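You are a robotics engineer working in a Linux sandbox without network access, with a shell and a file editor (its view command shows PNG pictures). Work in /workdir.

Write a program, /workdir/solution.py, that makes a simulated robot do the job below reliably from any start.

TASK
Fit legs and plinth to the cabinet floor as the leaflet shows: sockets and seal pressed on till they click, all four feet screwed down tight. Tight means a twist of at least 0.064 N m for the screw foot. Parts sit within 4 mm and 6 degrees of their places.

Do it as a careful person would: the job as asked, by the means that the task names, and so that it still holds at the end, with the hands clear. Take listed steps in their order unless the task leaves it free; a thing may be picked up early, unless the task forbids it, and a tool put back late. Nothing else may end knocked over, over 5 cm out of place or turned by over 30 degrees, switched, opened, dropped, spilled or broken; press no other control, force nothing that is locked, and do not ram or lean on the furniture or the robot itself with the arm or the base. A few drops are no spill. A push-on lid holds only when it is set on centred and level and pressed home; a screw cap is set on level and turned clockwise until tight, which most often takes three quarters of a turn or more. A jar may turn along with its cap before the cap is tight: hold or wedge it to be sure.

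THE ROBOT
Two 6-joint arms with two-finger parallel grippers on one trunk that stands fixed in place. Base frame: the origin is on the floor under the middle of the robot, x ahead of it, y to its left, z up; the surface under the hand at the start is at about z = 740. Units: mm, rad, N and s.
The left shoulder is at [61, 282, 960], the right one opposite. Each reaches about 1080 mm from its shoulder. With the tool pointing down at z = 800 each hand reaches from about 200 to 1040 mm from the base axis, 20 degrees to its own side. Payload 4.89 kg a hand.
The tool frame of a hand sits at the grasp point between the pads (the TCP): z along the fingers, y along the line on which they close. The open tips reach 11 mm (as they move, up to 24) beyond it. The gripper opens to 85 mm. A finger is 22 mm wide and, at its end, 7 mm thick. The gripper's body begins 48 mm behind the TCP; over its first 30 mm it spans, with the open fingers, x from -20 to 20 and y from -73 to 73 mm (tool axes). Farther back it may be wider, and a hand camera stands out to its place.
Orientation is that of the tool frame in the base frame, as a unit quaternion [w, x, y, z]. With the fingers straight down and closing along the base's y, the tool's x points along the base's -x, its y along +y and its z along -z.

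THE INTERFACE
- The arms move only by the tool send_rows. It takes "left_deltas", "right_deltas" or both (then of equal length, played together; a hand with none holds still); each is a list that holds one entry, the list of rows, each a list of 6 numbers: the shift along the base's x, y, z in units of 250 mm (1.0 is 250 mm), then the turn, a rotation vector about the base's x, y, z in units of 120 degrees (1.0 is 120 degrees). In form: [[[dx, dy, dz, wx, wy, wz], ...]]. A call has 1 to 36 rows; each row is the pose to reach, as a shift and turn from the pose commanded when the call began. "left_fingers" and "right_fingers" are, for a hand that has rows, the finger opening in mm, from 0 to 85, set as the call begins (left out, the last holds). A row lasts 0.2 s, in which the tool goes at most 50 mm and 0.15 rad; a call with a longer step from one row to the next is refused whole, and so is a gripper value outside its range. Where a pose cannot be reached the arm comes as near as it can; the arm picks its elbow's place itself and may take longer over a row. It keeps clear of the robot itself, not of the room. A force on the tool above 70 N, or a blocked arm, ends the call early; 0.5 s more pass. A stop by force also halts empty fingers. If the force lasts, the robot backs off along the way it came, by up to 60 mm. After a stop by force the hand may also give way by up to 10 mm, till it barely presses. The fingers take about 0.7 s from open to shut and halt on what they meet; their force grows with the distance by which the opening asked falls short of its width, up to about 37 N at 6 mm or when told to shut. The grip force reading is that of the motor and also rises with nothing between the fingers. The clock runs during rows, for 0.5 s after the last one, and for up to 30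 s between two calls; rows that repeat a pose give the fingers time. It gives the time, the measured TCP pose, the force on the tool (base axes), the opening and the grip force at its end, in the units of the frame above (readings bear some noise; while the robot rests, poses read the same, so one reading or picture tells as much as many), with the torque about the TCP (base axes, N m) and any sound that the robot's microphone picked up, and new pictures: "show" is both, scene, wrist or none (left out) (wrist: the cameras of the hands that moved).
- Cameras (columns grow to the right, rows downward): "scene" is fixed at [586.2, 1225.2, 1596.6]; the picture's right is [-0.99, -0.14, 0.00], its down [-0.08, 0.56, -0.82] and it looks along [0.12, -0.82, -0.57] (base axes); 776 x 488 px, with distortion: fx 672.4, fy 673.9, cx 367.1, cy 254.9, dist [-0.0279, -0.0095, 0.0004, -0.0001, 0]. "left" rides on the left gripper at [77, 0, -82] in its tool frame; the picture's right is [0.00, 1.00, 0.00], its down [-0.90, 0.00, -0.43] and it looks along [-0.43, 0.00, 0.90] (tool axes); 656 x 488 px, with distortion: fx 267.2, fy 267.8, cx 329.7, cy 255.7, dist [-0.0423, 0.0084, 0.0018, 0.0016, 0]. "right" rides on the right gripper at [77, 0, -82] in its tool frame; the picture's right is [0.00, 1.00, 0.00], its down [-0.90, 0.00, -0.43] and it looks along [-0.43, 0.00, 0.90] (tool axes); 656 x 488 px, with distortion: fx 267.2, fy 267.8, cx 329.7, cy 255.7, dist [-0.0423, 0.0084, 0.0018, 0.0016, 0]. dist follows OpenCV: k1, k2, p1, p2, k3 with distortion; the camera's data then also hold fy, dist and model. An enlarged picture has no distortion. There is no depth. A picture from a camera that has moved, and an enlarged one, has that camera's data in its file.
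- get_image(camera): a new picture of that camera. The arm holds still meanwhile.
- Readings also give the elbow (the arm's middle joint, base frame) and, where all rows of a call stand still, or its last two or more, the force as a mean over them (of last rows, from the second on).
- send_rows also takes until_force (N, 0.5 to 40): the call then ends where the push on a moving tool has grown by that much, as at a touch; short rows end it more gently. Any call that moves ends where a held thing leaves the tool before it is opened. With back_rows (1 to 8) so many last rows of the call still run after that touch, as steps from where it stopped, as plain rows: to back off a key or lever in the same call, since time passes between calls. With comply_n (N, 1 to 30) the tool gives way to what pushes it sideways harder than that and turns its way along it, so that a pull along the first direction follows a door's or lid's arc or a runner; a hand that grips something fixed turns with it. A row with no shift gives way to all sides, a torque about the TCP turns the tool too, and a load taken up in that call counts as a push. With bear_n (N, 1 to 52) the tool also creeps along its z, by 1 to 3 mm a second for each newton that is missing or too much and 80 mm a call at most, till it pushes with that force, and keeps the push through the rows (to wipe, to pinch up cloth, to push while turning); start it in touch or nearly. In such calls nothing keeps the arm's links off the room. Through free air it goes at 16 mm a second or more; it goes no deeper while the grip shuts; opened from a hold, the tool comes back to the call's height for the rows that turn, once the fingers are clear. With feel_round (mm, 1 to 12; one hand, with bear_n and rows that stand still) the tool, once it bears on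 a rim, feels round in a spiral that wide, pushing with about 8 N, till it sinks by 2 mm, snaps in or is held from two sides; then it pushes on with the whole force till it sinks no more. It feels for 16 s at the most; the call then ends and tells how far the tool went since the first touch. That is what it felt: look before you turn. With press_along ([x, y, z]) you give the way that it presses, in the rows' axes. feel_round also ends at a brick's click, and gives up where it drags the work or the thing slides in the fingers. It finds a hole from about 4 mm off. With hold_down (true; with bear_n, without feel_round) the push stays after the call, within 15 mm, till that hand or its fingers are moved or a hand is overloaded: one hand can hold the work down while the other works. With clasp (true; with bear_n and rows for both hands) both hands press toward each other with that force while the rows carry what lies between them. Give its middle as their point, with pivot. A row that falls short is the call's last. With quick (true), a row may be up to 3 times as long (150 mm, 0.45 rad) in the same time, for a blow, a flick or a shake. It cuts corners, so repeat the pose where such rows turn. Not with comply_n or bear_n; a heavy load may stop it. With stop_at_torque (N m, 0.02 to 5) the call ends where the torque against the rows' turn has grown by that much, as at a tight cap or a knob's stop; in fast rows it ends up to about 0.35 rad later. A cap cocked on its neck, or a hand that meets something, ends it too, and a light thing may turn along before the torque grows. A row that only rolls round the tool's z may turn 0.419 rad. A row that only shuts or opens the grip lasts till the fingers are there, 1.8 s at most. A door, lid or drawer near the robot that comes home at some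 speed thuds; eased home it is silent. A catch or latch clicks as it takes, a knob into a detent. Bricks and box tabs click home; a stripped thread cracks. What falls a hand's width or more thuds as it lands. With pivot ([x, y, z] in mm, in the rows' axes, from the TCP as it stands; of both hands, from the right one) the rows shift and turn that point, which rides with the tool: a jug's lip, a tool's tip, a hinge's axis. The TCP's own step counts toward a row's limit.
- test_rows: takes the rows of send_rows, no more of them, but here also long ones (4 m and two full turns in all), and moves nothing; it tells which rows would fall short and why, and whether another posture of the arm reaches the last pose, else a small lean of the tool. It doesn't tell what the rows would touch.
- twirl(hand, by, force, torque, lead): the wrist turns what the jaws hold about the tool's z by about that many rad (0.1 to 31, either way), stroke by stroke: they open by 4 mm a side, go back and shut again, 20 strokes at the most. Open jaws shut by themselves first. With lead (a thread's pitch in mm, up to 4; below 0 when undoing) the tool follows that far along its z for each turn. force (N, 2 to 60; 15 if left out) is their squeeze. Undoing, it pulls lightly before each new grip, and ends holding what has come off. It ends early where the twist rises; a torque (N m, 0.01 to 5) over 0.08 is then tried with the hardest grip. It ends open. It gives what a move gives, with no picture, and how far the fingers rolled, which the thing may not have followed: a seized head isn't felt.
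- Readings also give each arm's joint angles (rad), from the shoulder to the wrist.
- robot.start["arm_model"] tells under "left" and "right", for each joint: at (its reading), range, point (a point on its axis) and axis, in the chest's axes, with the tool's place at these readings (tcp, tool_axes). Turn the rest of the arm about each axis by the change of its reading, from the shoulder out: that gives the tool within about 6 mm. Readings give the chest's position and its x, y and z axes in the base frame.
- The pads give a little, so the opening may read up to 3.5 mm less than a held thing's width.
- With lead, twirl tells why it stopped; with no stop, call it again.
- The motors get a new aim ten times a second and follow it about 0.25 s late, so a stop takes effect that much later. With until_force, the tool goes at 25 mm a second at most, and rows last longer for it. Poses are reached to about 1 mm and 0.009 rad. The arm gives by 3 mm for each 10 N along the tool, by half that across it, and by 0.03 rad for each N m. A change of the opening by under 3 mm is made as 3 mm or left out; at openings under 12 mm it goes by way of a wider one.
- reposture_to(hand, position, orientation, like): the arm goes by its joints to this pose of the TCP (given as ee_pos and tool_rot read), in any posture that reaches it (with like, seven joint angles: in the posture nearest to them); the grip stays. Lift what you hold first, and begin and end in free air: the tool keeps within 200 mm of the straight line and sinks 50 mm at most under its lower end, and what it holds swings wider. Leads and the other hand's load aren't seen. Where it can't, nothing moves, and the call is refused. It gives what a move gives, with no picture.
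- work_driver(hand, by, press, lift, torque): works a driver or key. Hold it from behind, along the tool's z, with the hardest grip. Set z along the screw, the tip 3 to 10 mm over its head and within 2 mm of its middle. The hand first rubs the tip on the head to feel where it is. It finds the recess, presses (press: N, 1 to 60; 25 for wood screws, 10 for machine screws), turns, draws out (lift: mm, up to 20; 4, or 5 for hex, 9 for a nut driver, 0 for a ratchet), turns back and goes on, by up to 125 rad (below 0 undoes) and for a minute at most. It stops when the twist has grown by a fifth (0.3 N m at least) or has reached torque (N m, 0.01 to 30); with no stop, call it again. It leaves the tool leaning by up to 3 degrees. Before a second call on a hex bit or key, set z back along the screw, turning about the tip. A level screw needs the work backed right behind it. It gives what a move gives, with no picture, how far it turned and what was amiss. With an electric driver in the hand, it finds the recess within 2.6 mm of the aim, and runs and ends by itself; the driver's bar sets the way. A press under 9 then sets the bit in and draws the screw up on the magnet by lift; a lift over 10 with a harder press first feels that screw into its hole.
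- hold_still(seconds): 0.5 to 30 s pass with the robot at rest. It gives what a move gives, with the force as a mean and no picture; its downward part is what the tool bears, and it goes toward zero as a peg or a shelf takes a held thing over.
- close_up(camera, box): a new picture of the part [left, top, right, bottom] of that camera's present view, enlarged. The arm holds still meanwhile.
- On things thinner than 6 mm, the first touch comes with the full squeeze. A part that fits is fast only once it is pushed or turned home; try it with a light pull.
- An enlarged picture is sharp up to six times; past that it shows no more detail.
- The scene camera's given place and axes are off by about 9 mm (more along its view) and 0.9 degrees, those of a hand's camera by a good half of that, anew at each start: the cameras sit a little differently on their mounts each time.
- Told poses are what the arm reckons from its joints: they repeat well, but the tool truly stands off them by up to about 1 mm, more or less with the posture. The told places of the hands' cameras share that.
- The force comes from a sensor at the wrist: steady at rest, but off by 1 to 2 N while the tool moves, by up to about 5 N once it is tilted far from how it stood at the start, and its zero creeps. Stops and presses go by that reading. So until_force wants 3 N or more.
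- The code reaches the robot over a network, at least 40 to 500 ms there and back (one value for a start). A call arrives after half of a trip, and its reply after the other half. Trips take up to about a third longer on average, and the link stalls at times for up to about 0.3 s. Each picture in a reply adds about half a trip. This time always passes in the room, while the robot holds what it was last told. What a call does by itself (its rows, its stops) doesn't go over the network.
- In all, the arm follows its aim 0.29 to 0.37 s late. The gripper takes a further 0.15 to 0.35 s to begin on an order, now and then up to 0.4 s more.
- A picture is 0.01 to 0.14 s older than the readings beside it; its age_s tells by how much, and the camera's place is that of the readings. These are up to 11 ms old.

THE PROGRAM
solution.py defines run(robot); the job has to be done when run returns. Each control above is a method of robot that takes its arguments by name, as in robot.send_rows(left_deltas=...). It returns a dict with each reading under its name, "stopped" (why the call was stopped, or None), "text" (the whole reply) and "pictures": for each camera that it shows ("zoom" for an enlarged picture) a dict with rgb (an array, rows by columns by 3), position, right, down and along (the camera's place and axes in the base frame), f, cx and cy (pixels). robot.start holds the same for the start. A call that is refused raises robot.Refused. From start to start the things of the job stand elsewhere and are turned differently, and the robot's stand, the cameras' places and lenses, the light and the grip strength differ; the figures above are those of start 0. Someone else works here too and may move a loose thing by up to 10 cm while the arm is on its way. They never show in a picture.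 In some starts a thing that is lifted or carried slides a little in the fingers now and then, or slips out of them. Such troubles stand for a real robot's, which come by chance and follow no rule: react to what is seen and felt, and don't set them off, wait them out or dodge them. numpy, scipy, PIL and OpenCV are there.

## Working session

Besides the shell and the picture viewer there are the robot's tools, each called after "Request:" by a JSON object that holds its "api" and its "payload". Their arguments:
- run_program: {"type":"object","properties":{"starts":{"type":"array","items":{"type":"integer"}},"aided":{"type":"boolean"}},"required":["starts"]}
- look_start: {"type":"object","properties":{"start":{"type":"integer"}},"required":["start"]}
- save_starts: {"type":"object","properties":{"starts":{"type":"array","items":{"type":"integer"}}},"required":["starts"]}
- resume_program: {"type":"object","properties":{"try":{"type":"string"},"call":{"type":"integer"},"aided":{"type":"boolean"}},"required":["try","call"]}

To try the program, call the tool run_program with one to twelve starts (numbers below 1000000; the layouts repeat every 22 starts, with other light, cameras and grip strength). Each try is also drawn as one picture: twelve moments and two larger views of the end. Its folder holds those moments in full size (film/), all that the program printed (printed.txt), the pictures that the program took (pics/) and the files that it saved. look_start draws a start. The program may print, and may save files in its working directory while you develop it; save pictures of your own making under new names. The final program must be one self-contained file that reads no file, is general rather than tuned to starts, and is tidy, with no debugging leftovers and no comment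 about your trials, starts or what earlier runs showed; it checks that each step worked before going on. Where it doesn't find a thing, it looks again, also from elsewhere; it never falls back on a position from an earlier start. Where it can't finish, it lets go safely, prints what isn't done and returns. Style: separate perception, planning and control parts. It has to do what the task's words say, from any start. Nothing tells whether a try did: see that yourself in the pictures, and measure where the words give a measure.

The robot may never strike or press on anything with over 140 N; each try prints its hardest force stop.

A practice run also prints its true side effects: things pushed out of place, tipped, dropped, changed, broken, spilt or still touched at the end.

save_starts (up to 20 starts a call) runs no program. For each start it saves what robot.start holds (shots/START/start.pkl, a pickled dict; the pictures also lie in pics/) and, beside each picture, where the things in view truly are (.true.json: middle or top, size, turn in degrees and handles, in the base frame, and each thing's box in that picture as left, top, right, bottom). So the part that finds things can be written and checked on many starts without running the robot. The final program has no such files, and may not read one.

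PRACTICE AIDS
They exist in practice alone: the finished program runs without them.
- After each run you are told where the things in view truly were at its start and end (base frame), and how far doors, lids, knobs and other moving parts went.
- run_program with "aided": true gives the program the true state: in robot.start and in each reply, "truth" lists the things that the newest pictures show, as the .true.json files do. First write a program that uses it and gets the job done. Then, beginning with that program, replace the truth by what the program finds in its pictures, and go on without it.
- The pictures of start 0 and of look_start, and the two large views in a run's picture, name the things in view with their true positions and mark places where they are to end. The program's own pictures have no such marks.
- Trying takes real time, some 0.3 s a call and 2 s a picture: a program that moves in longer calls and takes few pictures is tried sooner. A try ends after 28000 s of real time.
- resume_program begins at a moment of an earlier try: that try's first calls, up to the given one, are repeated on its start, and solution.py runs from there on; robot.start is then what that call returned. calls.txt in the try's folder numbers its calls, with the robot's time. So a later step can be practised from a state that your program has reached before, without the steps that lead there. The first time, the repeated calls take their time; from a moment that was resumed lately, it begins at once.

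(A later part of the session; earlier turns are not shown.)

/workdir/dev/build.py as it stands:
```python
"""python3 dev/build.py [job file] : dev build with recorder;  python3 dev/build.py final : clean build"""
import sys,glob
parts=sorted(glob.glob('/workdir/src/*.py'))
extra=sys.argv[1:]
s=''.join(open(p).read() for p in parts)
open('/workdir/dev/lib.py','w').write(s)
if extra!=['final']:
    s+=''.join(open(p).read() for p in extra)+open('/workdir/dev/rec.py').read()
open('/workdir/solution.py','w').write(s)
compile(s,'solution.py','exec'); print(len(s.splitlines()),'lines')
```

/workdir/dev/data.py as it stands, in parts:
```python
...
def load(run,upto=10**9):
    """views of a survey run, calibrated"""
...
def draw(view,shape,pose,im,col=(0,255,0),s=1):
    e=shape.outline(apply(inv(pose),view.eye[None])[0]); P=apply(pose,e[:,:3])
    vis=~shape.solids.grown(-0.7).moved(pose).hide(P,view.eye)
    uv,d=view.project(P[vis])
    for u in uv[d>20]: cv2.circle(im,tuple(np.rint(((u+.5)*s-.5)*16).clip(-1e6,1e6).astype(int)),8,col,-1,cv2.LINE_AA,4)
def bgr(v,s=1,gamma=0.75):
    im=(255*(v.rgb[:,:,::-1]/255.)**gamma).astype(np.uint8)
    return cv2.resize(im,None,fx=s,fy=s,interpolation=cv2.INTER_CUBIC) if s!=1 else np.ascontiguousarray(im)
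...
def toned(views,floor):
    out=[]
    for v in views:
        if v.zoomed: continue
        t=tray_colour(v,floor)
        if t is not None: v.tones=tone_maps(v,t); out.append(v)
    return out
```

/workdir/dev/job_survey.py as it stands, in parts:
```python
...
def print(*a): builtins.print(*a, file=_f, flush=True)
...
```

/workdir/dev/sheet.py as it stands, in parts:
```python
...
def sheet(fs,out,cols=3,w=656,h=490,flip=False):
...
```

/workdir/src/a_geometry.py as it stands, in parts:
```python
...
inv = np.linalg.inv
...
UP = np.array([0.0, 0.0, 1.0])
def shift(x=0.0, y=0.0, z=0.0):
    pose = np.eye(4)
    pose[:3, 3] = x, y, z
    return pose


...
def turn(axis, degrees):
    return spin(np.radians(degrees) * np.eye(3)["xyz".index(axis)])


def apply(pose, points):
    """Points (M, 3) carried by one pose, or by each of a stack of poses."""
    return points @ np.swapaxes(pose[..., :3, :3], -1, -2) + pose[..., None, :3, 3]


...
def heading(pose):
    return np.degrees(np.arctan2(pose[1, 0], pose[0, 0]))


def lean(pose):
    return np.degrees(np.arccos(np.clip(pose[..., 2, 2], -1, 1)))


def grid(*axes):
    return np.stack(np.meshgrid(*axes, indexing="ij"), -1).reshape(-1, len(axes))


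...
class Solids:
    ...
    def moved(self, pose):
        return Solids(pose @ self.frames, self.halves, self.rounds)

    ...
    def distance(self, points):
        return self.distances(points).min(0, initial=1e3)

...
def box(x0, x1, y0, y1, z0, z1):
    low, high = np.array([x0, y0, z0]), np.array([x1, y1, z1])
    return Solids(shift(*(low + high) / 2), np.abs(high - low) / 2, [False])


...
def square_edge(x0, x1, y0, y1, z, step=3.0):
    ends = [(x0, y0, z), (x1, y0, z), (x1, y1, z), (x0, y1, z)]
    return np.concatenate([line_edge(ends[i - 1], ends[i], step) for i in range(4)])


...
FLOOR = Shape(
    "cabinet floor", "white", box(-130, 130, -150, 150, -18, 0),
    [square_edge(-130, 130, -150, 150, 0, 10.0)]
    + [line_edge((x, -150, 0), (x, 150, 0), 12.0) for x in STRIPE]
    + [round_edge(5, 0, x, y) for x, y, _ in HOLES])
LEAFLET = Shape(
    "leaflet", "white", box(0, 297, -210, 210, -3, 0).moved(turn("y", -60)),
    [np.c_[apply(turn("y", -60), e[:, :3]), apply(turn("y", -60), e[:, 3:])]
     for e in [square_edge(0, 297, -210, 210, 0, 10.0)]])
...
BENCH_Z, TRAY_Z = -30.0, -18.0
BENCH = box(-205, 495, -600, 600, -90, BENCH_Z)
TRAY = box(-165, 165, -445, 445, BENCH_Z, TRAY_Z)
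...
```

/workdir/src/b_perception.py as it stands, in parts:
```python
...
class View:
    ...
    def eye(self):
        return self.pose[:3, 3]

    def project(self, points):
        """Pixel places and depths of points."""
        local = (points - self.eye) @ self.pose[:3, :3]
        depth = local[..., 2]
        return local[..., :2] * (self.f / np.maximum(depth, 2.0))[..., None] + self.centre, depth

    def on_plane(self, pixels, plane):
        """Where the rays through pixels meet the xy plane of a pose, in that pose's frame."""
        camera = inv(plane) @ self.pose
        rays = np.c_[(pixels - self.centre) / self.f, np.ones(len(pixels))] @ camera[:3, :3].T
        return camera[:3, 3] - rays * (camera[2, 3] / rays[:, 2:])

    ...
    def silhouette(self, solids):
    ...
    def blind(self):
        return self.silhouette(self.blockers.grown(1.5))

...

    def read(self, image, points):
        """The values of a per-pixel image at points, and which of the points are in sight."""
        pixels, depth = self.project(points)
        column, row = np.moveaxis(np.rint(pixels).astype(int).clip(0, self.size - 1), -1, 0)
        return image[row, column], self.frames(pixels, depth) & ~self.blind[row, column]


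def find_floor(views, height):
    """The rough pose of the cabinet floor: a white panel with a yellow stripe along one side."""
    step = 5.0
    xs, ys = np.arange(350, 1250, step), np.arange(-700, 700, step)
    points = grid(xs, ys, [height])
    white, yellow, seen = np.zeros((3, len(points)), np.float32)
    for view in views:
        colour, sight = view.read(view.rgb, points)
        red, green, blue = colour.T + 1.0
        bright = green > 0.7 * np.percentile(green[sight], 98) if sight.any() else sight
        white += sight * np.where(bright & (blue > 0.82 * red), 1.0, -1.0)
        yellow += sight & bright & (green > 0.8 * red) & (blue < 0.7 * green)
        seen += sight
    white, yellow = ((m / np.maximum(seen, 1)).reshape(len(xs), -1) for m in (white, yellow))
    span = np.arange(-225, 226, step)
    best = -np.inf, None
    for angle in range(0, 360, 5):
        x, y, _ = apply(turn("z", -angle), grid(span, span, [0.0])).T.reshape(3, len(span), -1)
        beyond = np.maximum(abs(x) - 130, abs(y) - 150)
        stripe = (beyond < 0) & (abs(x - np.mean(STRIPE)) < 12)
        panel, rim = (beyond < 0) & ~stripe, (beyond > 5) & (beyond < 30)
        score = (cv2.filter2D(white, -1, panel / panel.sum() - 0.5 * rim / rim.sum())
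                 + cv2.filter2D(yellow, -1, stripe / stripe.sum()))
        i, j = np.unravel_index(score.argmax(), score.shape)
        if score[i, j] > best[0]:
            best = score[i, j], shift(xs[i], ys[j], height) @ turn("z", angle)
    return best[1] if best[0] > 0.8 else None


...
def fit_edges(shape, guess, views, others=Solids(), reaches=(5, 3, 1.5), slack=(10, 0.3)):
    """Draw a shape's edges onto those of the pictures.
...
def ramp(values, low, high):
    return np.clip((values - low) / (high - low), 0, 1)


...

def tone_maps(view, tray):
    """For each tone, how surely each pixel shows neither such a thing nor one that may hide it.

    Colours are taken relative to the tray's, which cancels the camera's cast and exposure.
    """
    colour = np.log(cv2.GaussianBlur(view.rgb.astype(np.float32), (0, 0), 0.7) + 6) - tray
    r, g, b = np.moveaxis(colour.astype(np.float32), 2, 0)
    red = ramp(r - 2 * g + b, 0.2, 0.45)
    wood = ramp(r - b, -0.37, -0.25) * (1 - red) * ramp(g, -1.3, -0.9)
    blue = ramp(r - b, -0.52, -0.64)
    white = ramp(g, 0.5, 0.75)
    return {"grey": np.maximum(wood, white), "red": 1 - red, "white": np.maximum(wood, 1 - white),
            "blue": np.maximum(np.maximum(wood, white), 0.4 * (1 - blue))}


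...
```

View /tmp/s.png

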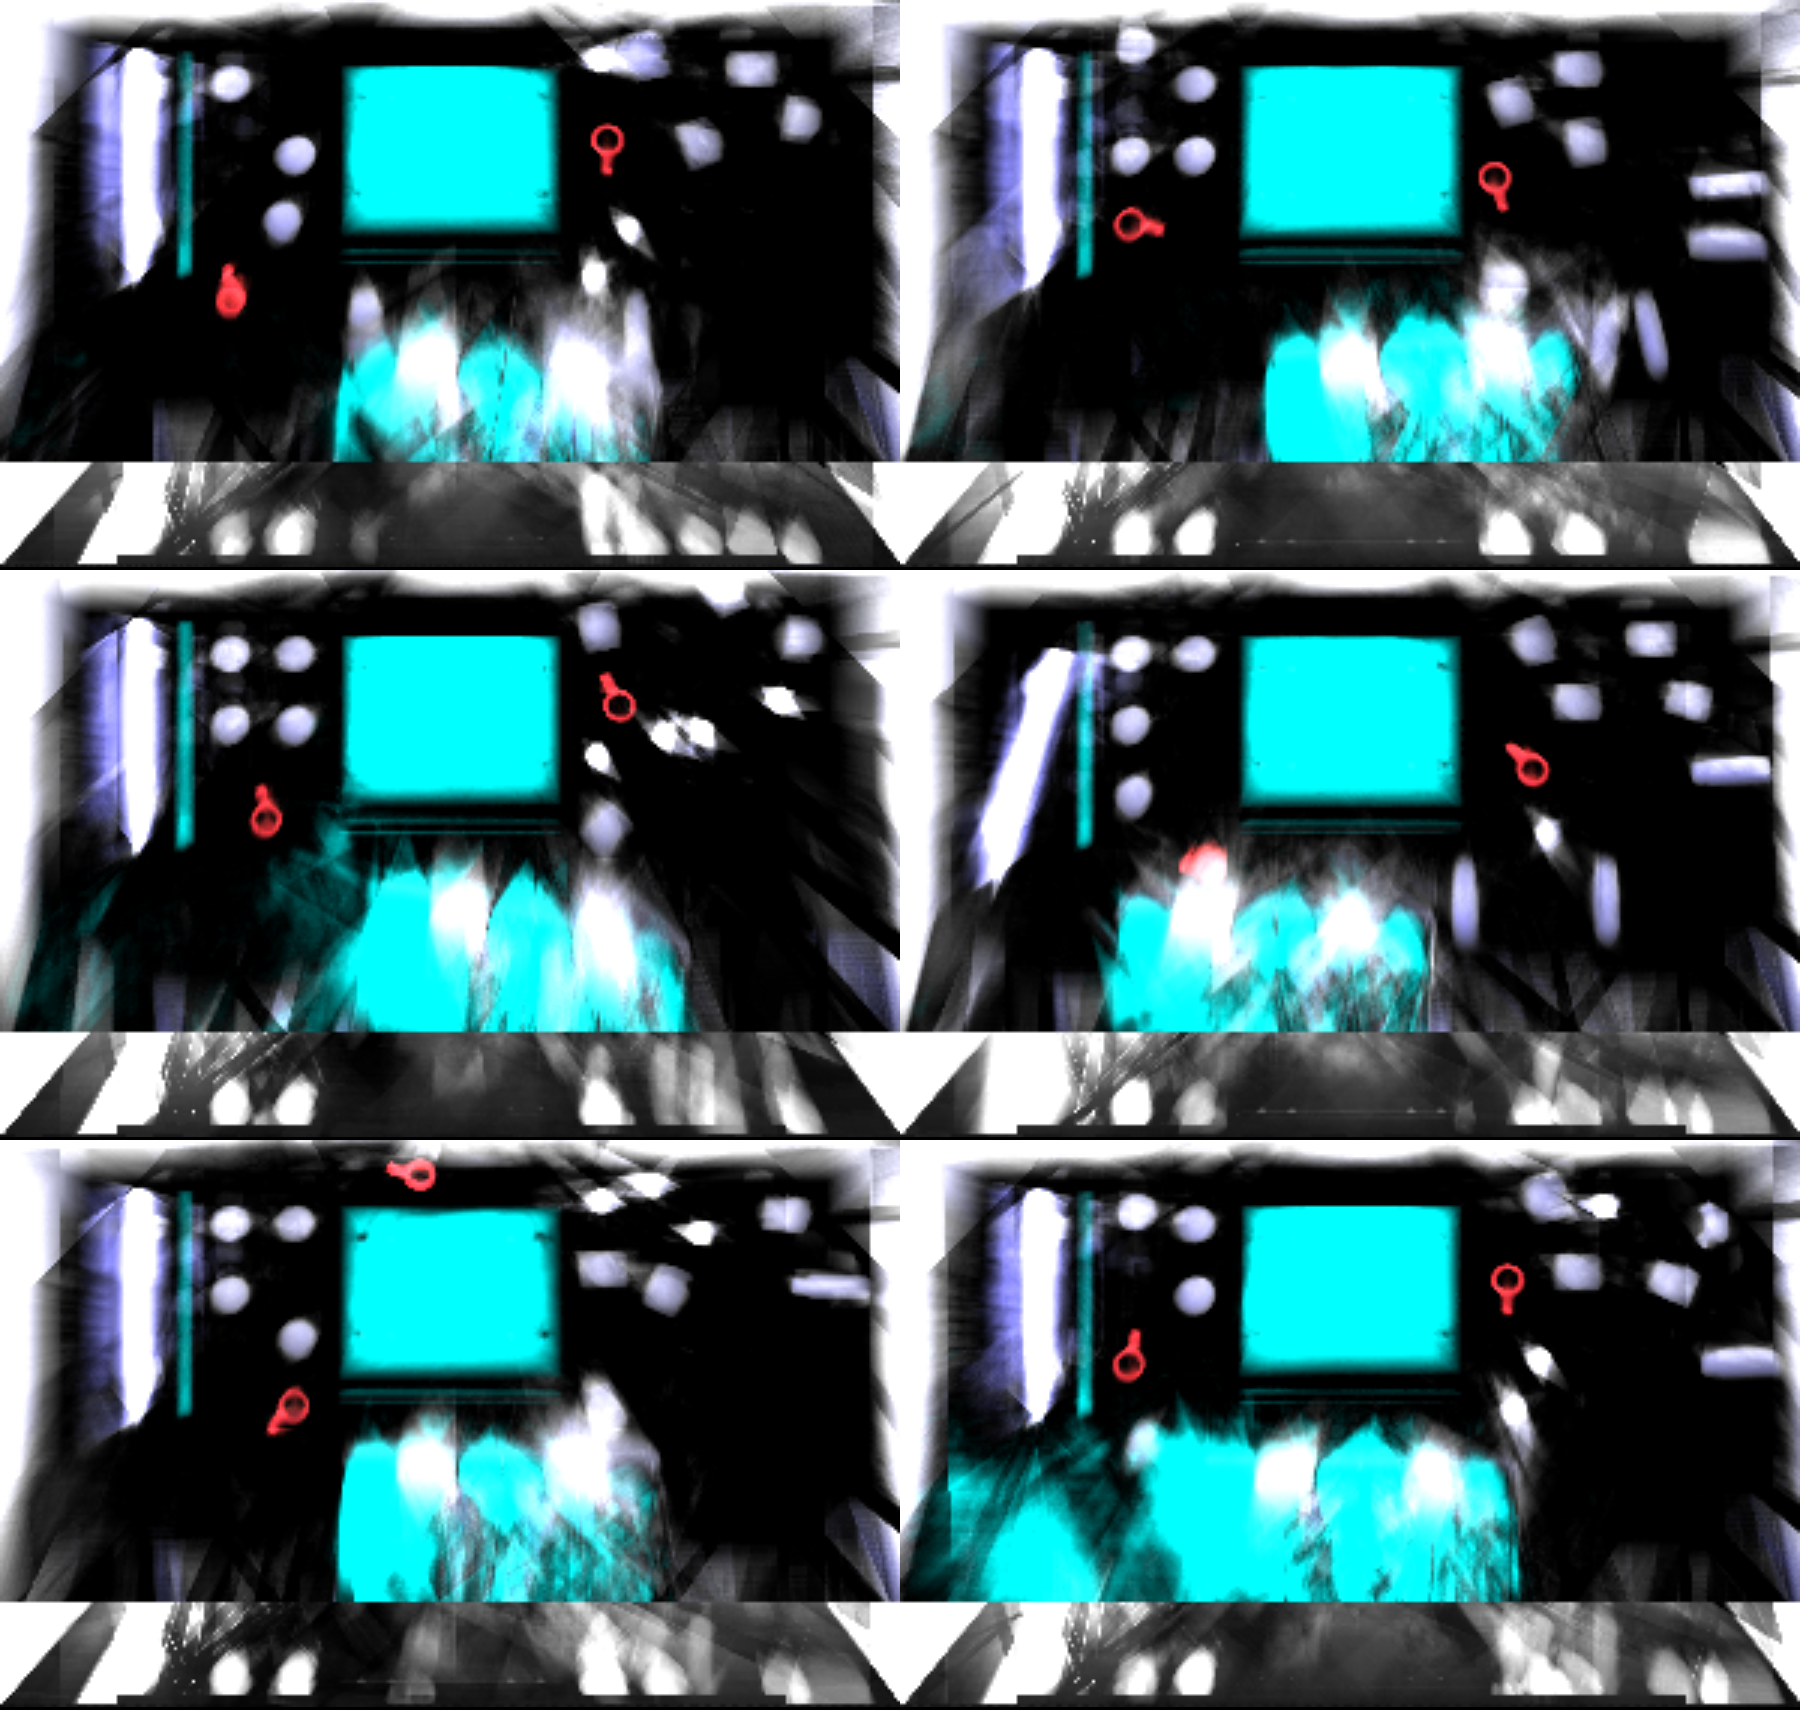

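```bash
cd /workdir && python3 - <<'E'
p='src/b_perception.py'
s=open(p).read()
a=s.index("    def read(self, image, points):"); b=s.index("def find_floor")
s=s[:a]+'''    def read(self, image, points):
        """The values of a per-pixel image at points, and which of the points are in sight."""
        matrix = inv(self.pose)[:3].astype(np.float32)
        x, y, z = matrix[:, :3] @ points.T.astype(np.float32) + matrix[:, 3:]
        scale = np.float32(self.f) / np.maximum(z, 2)
        (cx, cy), (width, height) = (self.centre + 0.5).tolist(), self.size.tolist()
        column, row = (x * scale + cx).astype(np.int32), (y * scale + cy).astype(np.int32)
        sight = (column > 0) & (column < width) & (row > 0) & (row < height) & (z > 20)
        index = np.where(sight, row * width + column, 0)
        return image.reshape(-1, *image.shape[2:])[index], sight & ~self.blind.ravel()[index]


'''+s[b:]
s=s[:s.index("def tone_maps")]+'''def add_tones(view, tray):
    """Give a view maps of how surely each pixel shows wood, red, blue or white.

    Colours are taken relative to the tray's, which cancels the camera's cast and exposure.
    """
    colour = np.log(cv2.GaussianBlur(view.rgb.astype(np.float32), (0, 0), 0.7) + 6) - tray
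    r, g, b = np.moveaxis(colour.astype(np.float32), 2, 0)
    red = ramp(r - 2 * g + b, 0.2, 0.45)
    wood = ramp(r - b, -0.37, -0.25) * (1 - red) * ramp(g, -1.3, -0.9)
    view.tones = {"red": red, "wood": wood, "blue": ramp(r - b, -0.52, -0.64),
                  "white": ramp(g, 0.5, 0.75) * (1 - wood), "pale": ramp(g, 0.1, 0.5) * (1 - wood)}


def find_leaflet(views, floor):
    """The pose of the leaflet, which leans on its stand beyond the floor's stripe."""
    slope = turn("y", -60)
    inner, outer = (apply(slope, square_edge(-m, 297 + m, -210 - m, 210 + m, 0, 45)[:, :3])
                    for m in (-9, 9))
    best = floor @ shift(250, 0, BENCH_Z)
    for moves in (grid(np.arange(-110, 111, 12), np.arange(-380, 381, 12), np.arange(-28, 29, 4)),
                  grid(np.arange(-12, 13, 3), np.arange(-12, 13, 3), np.arange(-4, 5, 1))):
        turns = {angle: turn("z", angle) for angle in set(moves[:, 2])}
        poses = np.array([turns[angle] for angle in moves[:, 2]])
        poses[:, :2, 3] = moves[:, :2]
        poses = best @ poses
        total, count = np.zeros((2, len(poses)))
        for view in views:
            (a, sight_a), (b, sight_b) = (
                view.read(view.tones["pale"], apply(poses, ring[:len(inner)]).reshape(-1, 3))
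                for ring in (inner, outer))
            total += ((a - b) * sight_a * sight_b).reshape(len(poses), -1).sum(1)
            count += (sight_a & sight_b).reshape(len(poses), -1).sum(1)
        best = poses[np.argmax(total / (count + 100))]
    fit = fit_edges(LEAFLET, best, views, reaches=(8, 4, 2), slack=(20, 20, 1, 0.01, 0.01, 0.1))
    return fit.pose if fit.quality > 0.3 else None


def emptiness(view, tone, floor, known):
    """Per pixel: how surely no thing of this tone lies along its ray, and how much that tells."""
    tones = view.tones
    bare = np.maximum(tones["wood"], tones["white"])
    empty = {"grey": bare, "red": 1 - tones["red"], "white": 1 - tones["white"],
             "blue": np.maximum(bare, 0.6 * (1 - tones["blue"]))}[tone]
    coarse = grid(*(np.arange(0, size, 4) + 1.5 for size in view.size))
    ground = view.on_plane(coarse, floor @ shift(z=BENCH_Z))
    ahead = view.project(apply(floor @ shift(z=BENCH_Z), ground))[1] > 0
    bench = ahead & (BENCH.distance(ground + UP * BENCH_Z) < 0.1)
    bench = cv2.resize(bench.reshape(-1, len(range(0, view.size[1], 4))).T.astype(np.uint8),
                       tuple(view.size), interpolation=cv2.INTER_NEAREST)
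    telling = (bench > 0) & ~view.silhouette(known) | (tone in ("red", "blue"))
    return np.dstack([empty, np.maximum(empty, telling)])


class Hull:
    """The room that things of one tone may fill, carved out of a block by many pictures."""

    STEP = 4.0

    def __init__(self, tone, views, floor, region, known):
        low, high = region
        self.frame = floor @ shift(*low)
        axes = [np.arange(0, size, self.STEP, np.float32) for size in np.subtract(high, low)]
        points = apply(self.frame.astype(np.float32), grid(*axes))
        fill, cells = np.zeros(len(points), np.float32), np.arange(len(points))
        votes = np.zeros((len(points), 2), np.float32)
        for number, view in enumerate(views):
            vote, sight = view.read(emptiness(view, tone, floor, known), points)
            away = points - view.eye.astype(np.float32)
            votes += vote * (sight * ramp(np.einsum("ij,ij->i", away, away), 64e4, 16e4))[:, None]
            if number % 2:
                left = np.flatnonzero(votes[:, 0] < 1.2 + 0.45 * votes[:, 1])
                points, cells, votes = points[left], cells[left], votes[left]
        share = ramp((votes[:, 0] + 0.8) / (votes[:, 1] + 1.4), 0.5, 0.22)
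        solids = known + (BENCH + TRAY).moved(floor)
        for part in np.array_split(np.flatnonzero(share), len(share) // 50000 + 1):
            fill[cells[part]] = share[part] * (solids.distance(points[part]) > 1.5)
        self.fill = fill.reshape([len(axis) for axis in axes])

    def at(self, points):
        cells = apply(inv(self.frame), points) / self.STEP
        return ndimage.map_coordinates(self.fill, np.moveaxis(cells, -1, 0), order=1)
'''
s=s.replace('''    inner, outer = (apply(slope, square_edge(-m, 297 + m, -210 - m, 210 + m, 0, 45)[:, :3])
                    for m in (-9, 9))
''','''    rim = square_edge(0, 297, -210, 210, 0, 45)
    inner, outer = (apply(slope, rim[:, :3] + by * np.cross(rim[:, 3:], UP)) for by in (-9, 9))
''').replace("ring[:len(inner)]","ring")
open(p,'w').write(s)
p='src/a_geometry.py'
s=open(p).read()
s=s.replace('''    "leaflet", "white", box(0, 297, -210, 210, -3, 0).moved(turn("y", -60)),''','''    "leaflet", "white", box(0, 297, -210, 210, -130, 0).moved(turn("y", -60)),''')
open(p,'w').write(s)
p='dev/data.py'
s=open(p).read()
s=s.replace("v.tones=tone_maps(v,t)","add_tones(v,t)")
open(p,'w').write(s)
E
python3 dev/build.py dev/job_survey.py
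cat > /tmp/t.py <<'E'
import sys; sys.path.insert(0,'/workdir/dev')
from data import *
ims=[]
for run in sorted(glob.glob('/workdir/runs/013_*')):
    views,floor,truth,R=load(run); vs=toned(views,floor); t0=time.time()
    L=find_leaflet(vs,floor)
    if L is None: print(run,'none'); continue
    q=inv(floor)@L; print(run,q[:3,3],heading(q),lean(q),time.time()-t0,fit_edges(LEAFLET,L,vs).quality)
    v=[v for v in vs if v.side=='left'][1]; im=bgr(v); draw(v,LEAFLET,L,im); draw(v,FLOOR,floor,im,(255,0,255)); ims.append(im)
sheet(ims,'/tmp/s.png',4,490,365)
E
python3 /tmp/t.py
```

```text
1051 lines
/workdir/runs/013_start22 [239.56 112.46 -25.07] -10.8799230991157 0.1814376295346709 1.1148524284362793 0.6374150332199663
/workdir/runs/013_start23 [237.3  -50.48 -24.74] -4.689217229891575 0.36606685773314923 1.0416746139526367 0.7817413054756126
/workdir/runs/013_start24 [245.16 -76.4  -24.21] 5.031577017196925 0.1849850771141636 0.9361763000488281 0.7534713846354723
/workdir/runs/013_start25 [258.95  70.55 -24.58] -6.333785663381511 0.3311068594677085 0.9289658069610596 0.7212321376103082
/workdir/runs/013_start26 [214.74  50.53 -24.63] 7.60009922692861 0.2319501181831436 0.913184642791748 0.741686804010692
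/workdir/runs/013_start27 [238.31  95.32 -23.73] 4.423182791939338 0.6321510606886794 0.9349348545074463 0.73015134210782
/workdir/runs/013_start28 [240.38 112.64 -24.38] -10.775052188466335 0.605534222315115 0.6757051944732666 0.7819314232207978
/workdir/runs/013_start29 [245.88 -16.67 -25.37] 8.892629069802354 0.09568279833614093 0.9287474155426025 0.669883076961556
/workdir/runs/013_start30 [232.05 -99.6  -24.  ] -2.3375091418472875 0.8809767125032024 1.0742056369781494 0.7241030422200406
/workdir/runs/013_start31 [245.44 -88.26 -23.69] -9.428483623897792 0.7426863665873121 0.905806303024292 0.7914403495917427
/workdir/runs/013_start35 [198.09  67.54 -24.11] -0.5386475072240858 0.4976977188275643 0.9535231590270996 0.7378131845697132
/workdir/runs/013_start36 [209.82  11.87 -24.25] -0.907409293906737 0.21926747376338707 0.866361141204834 0.7006179126707075
```

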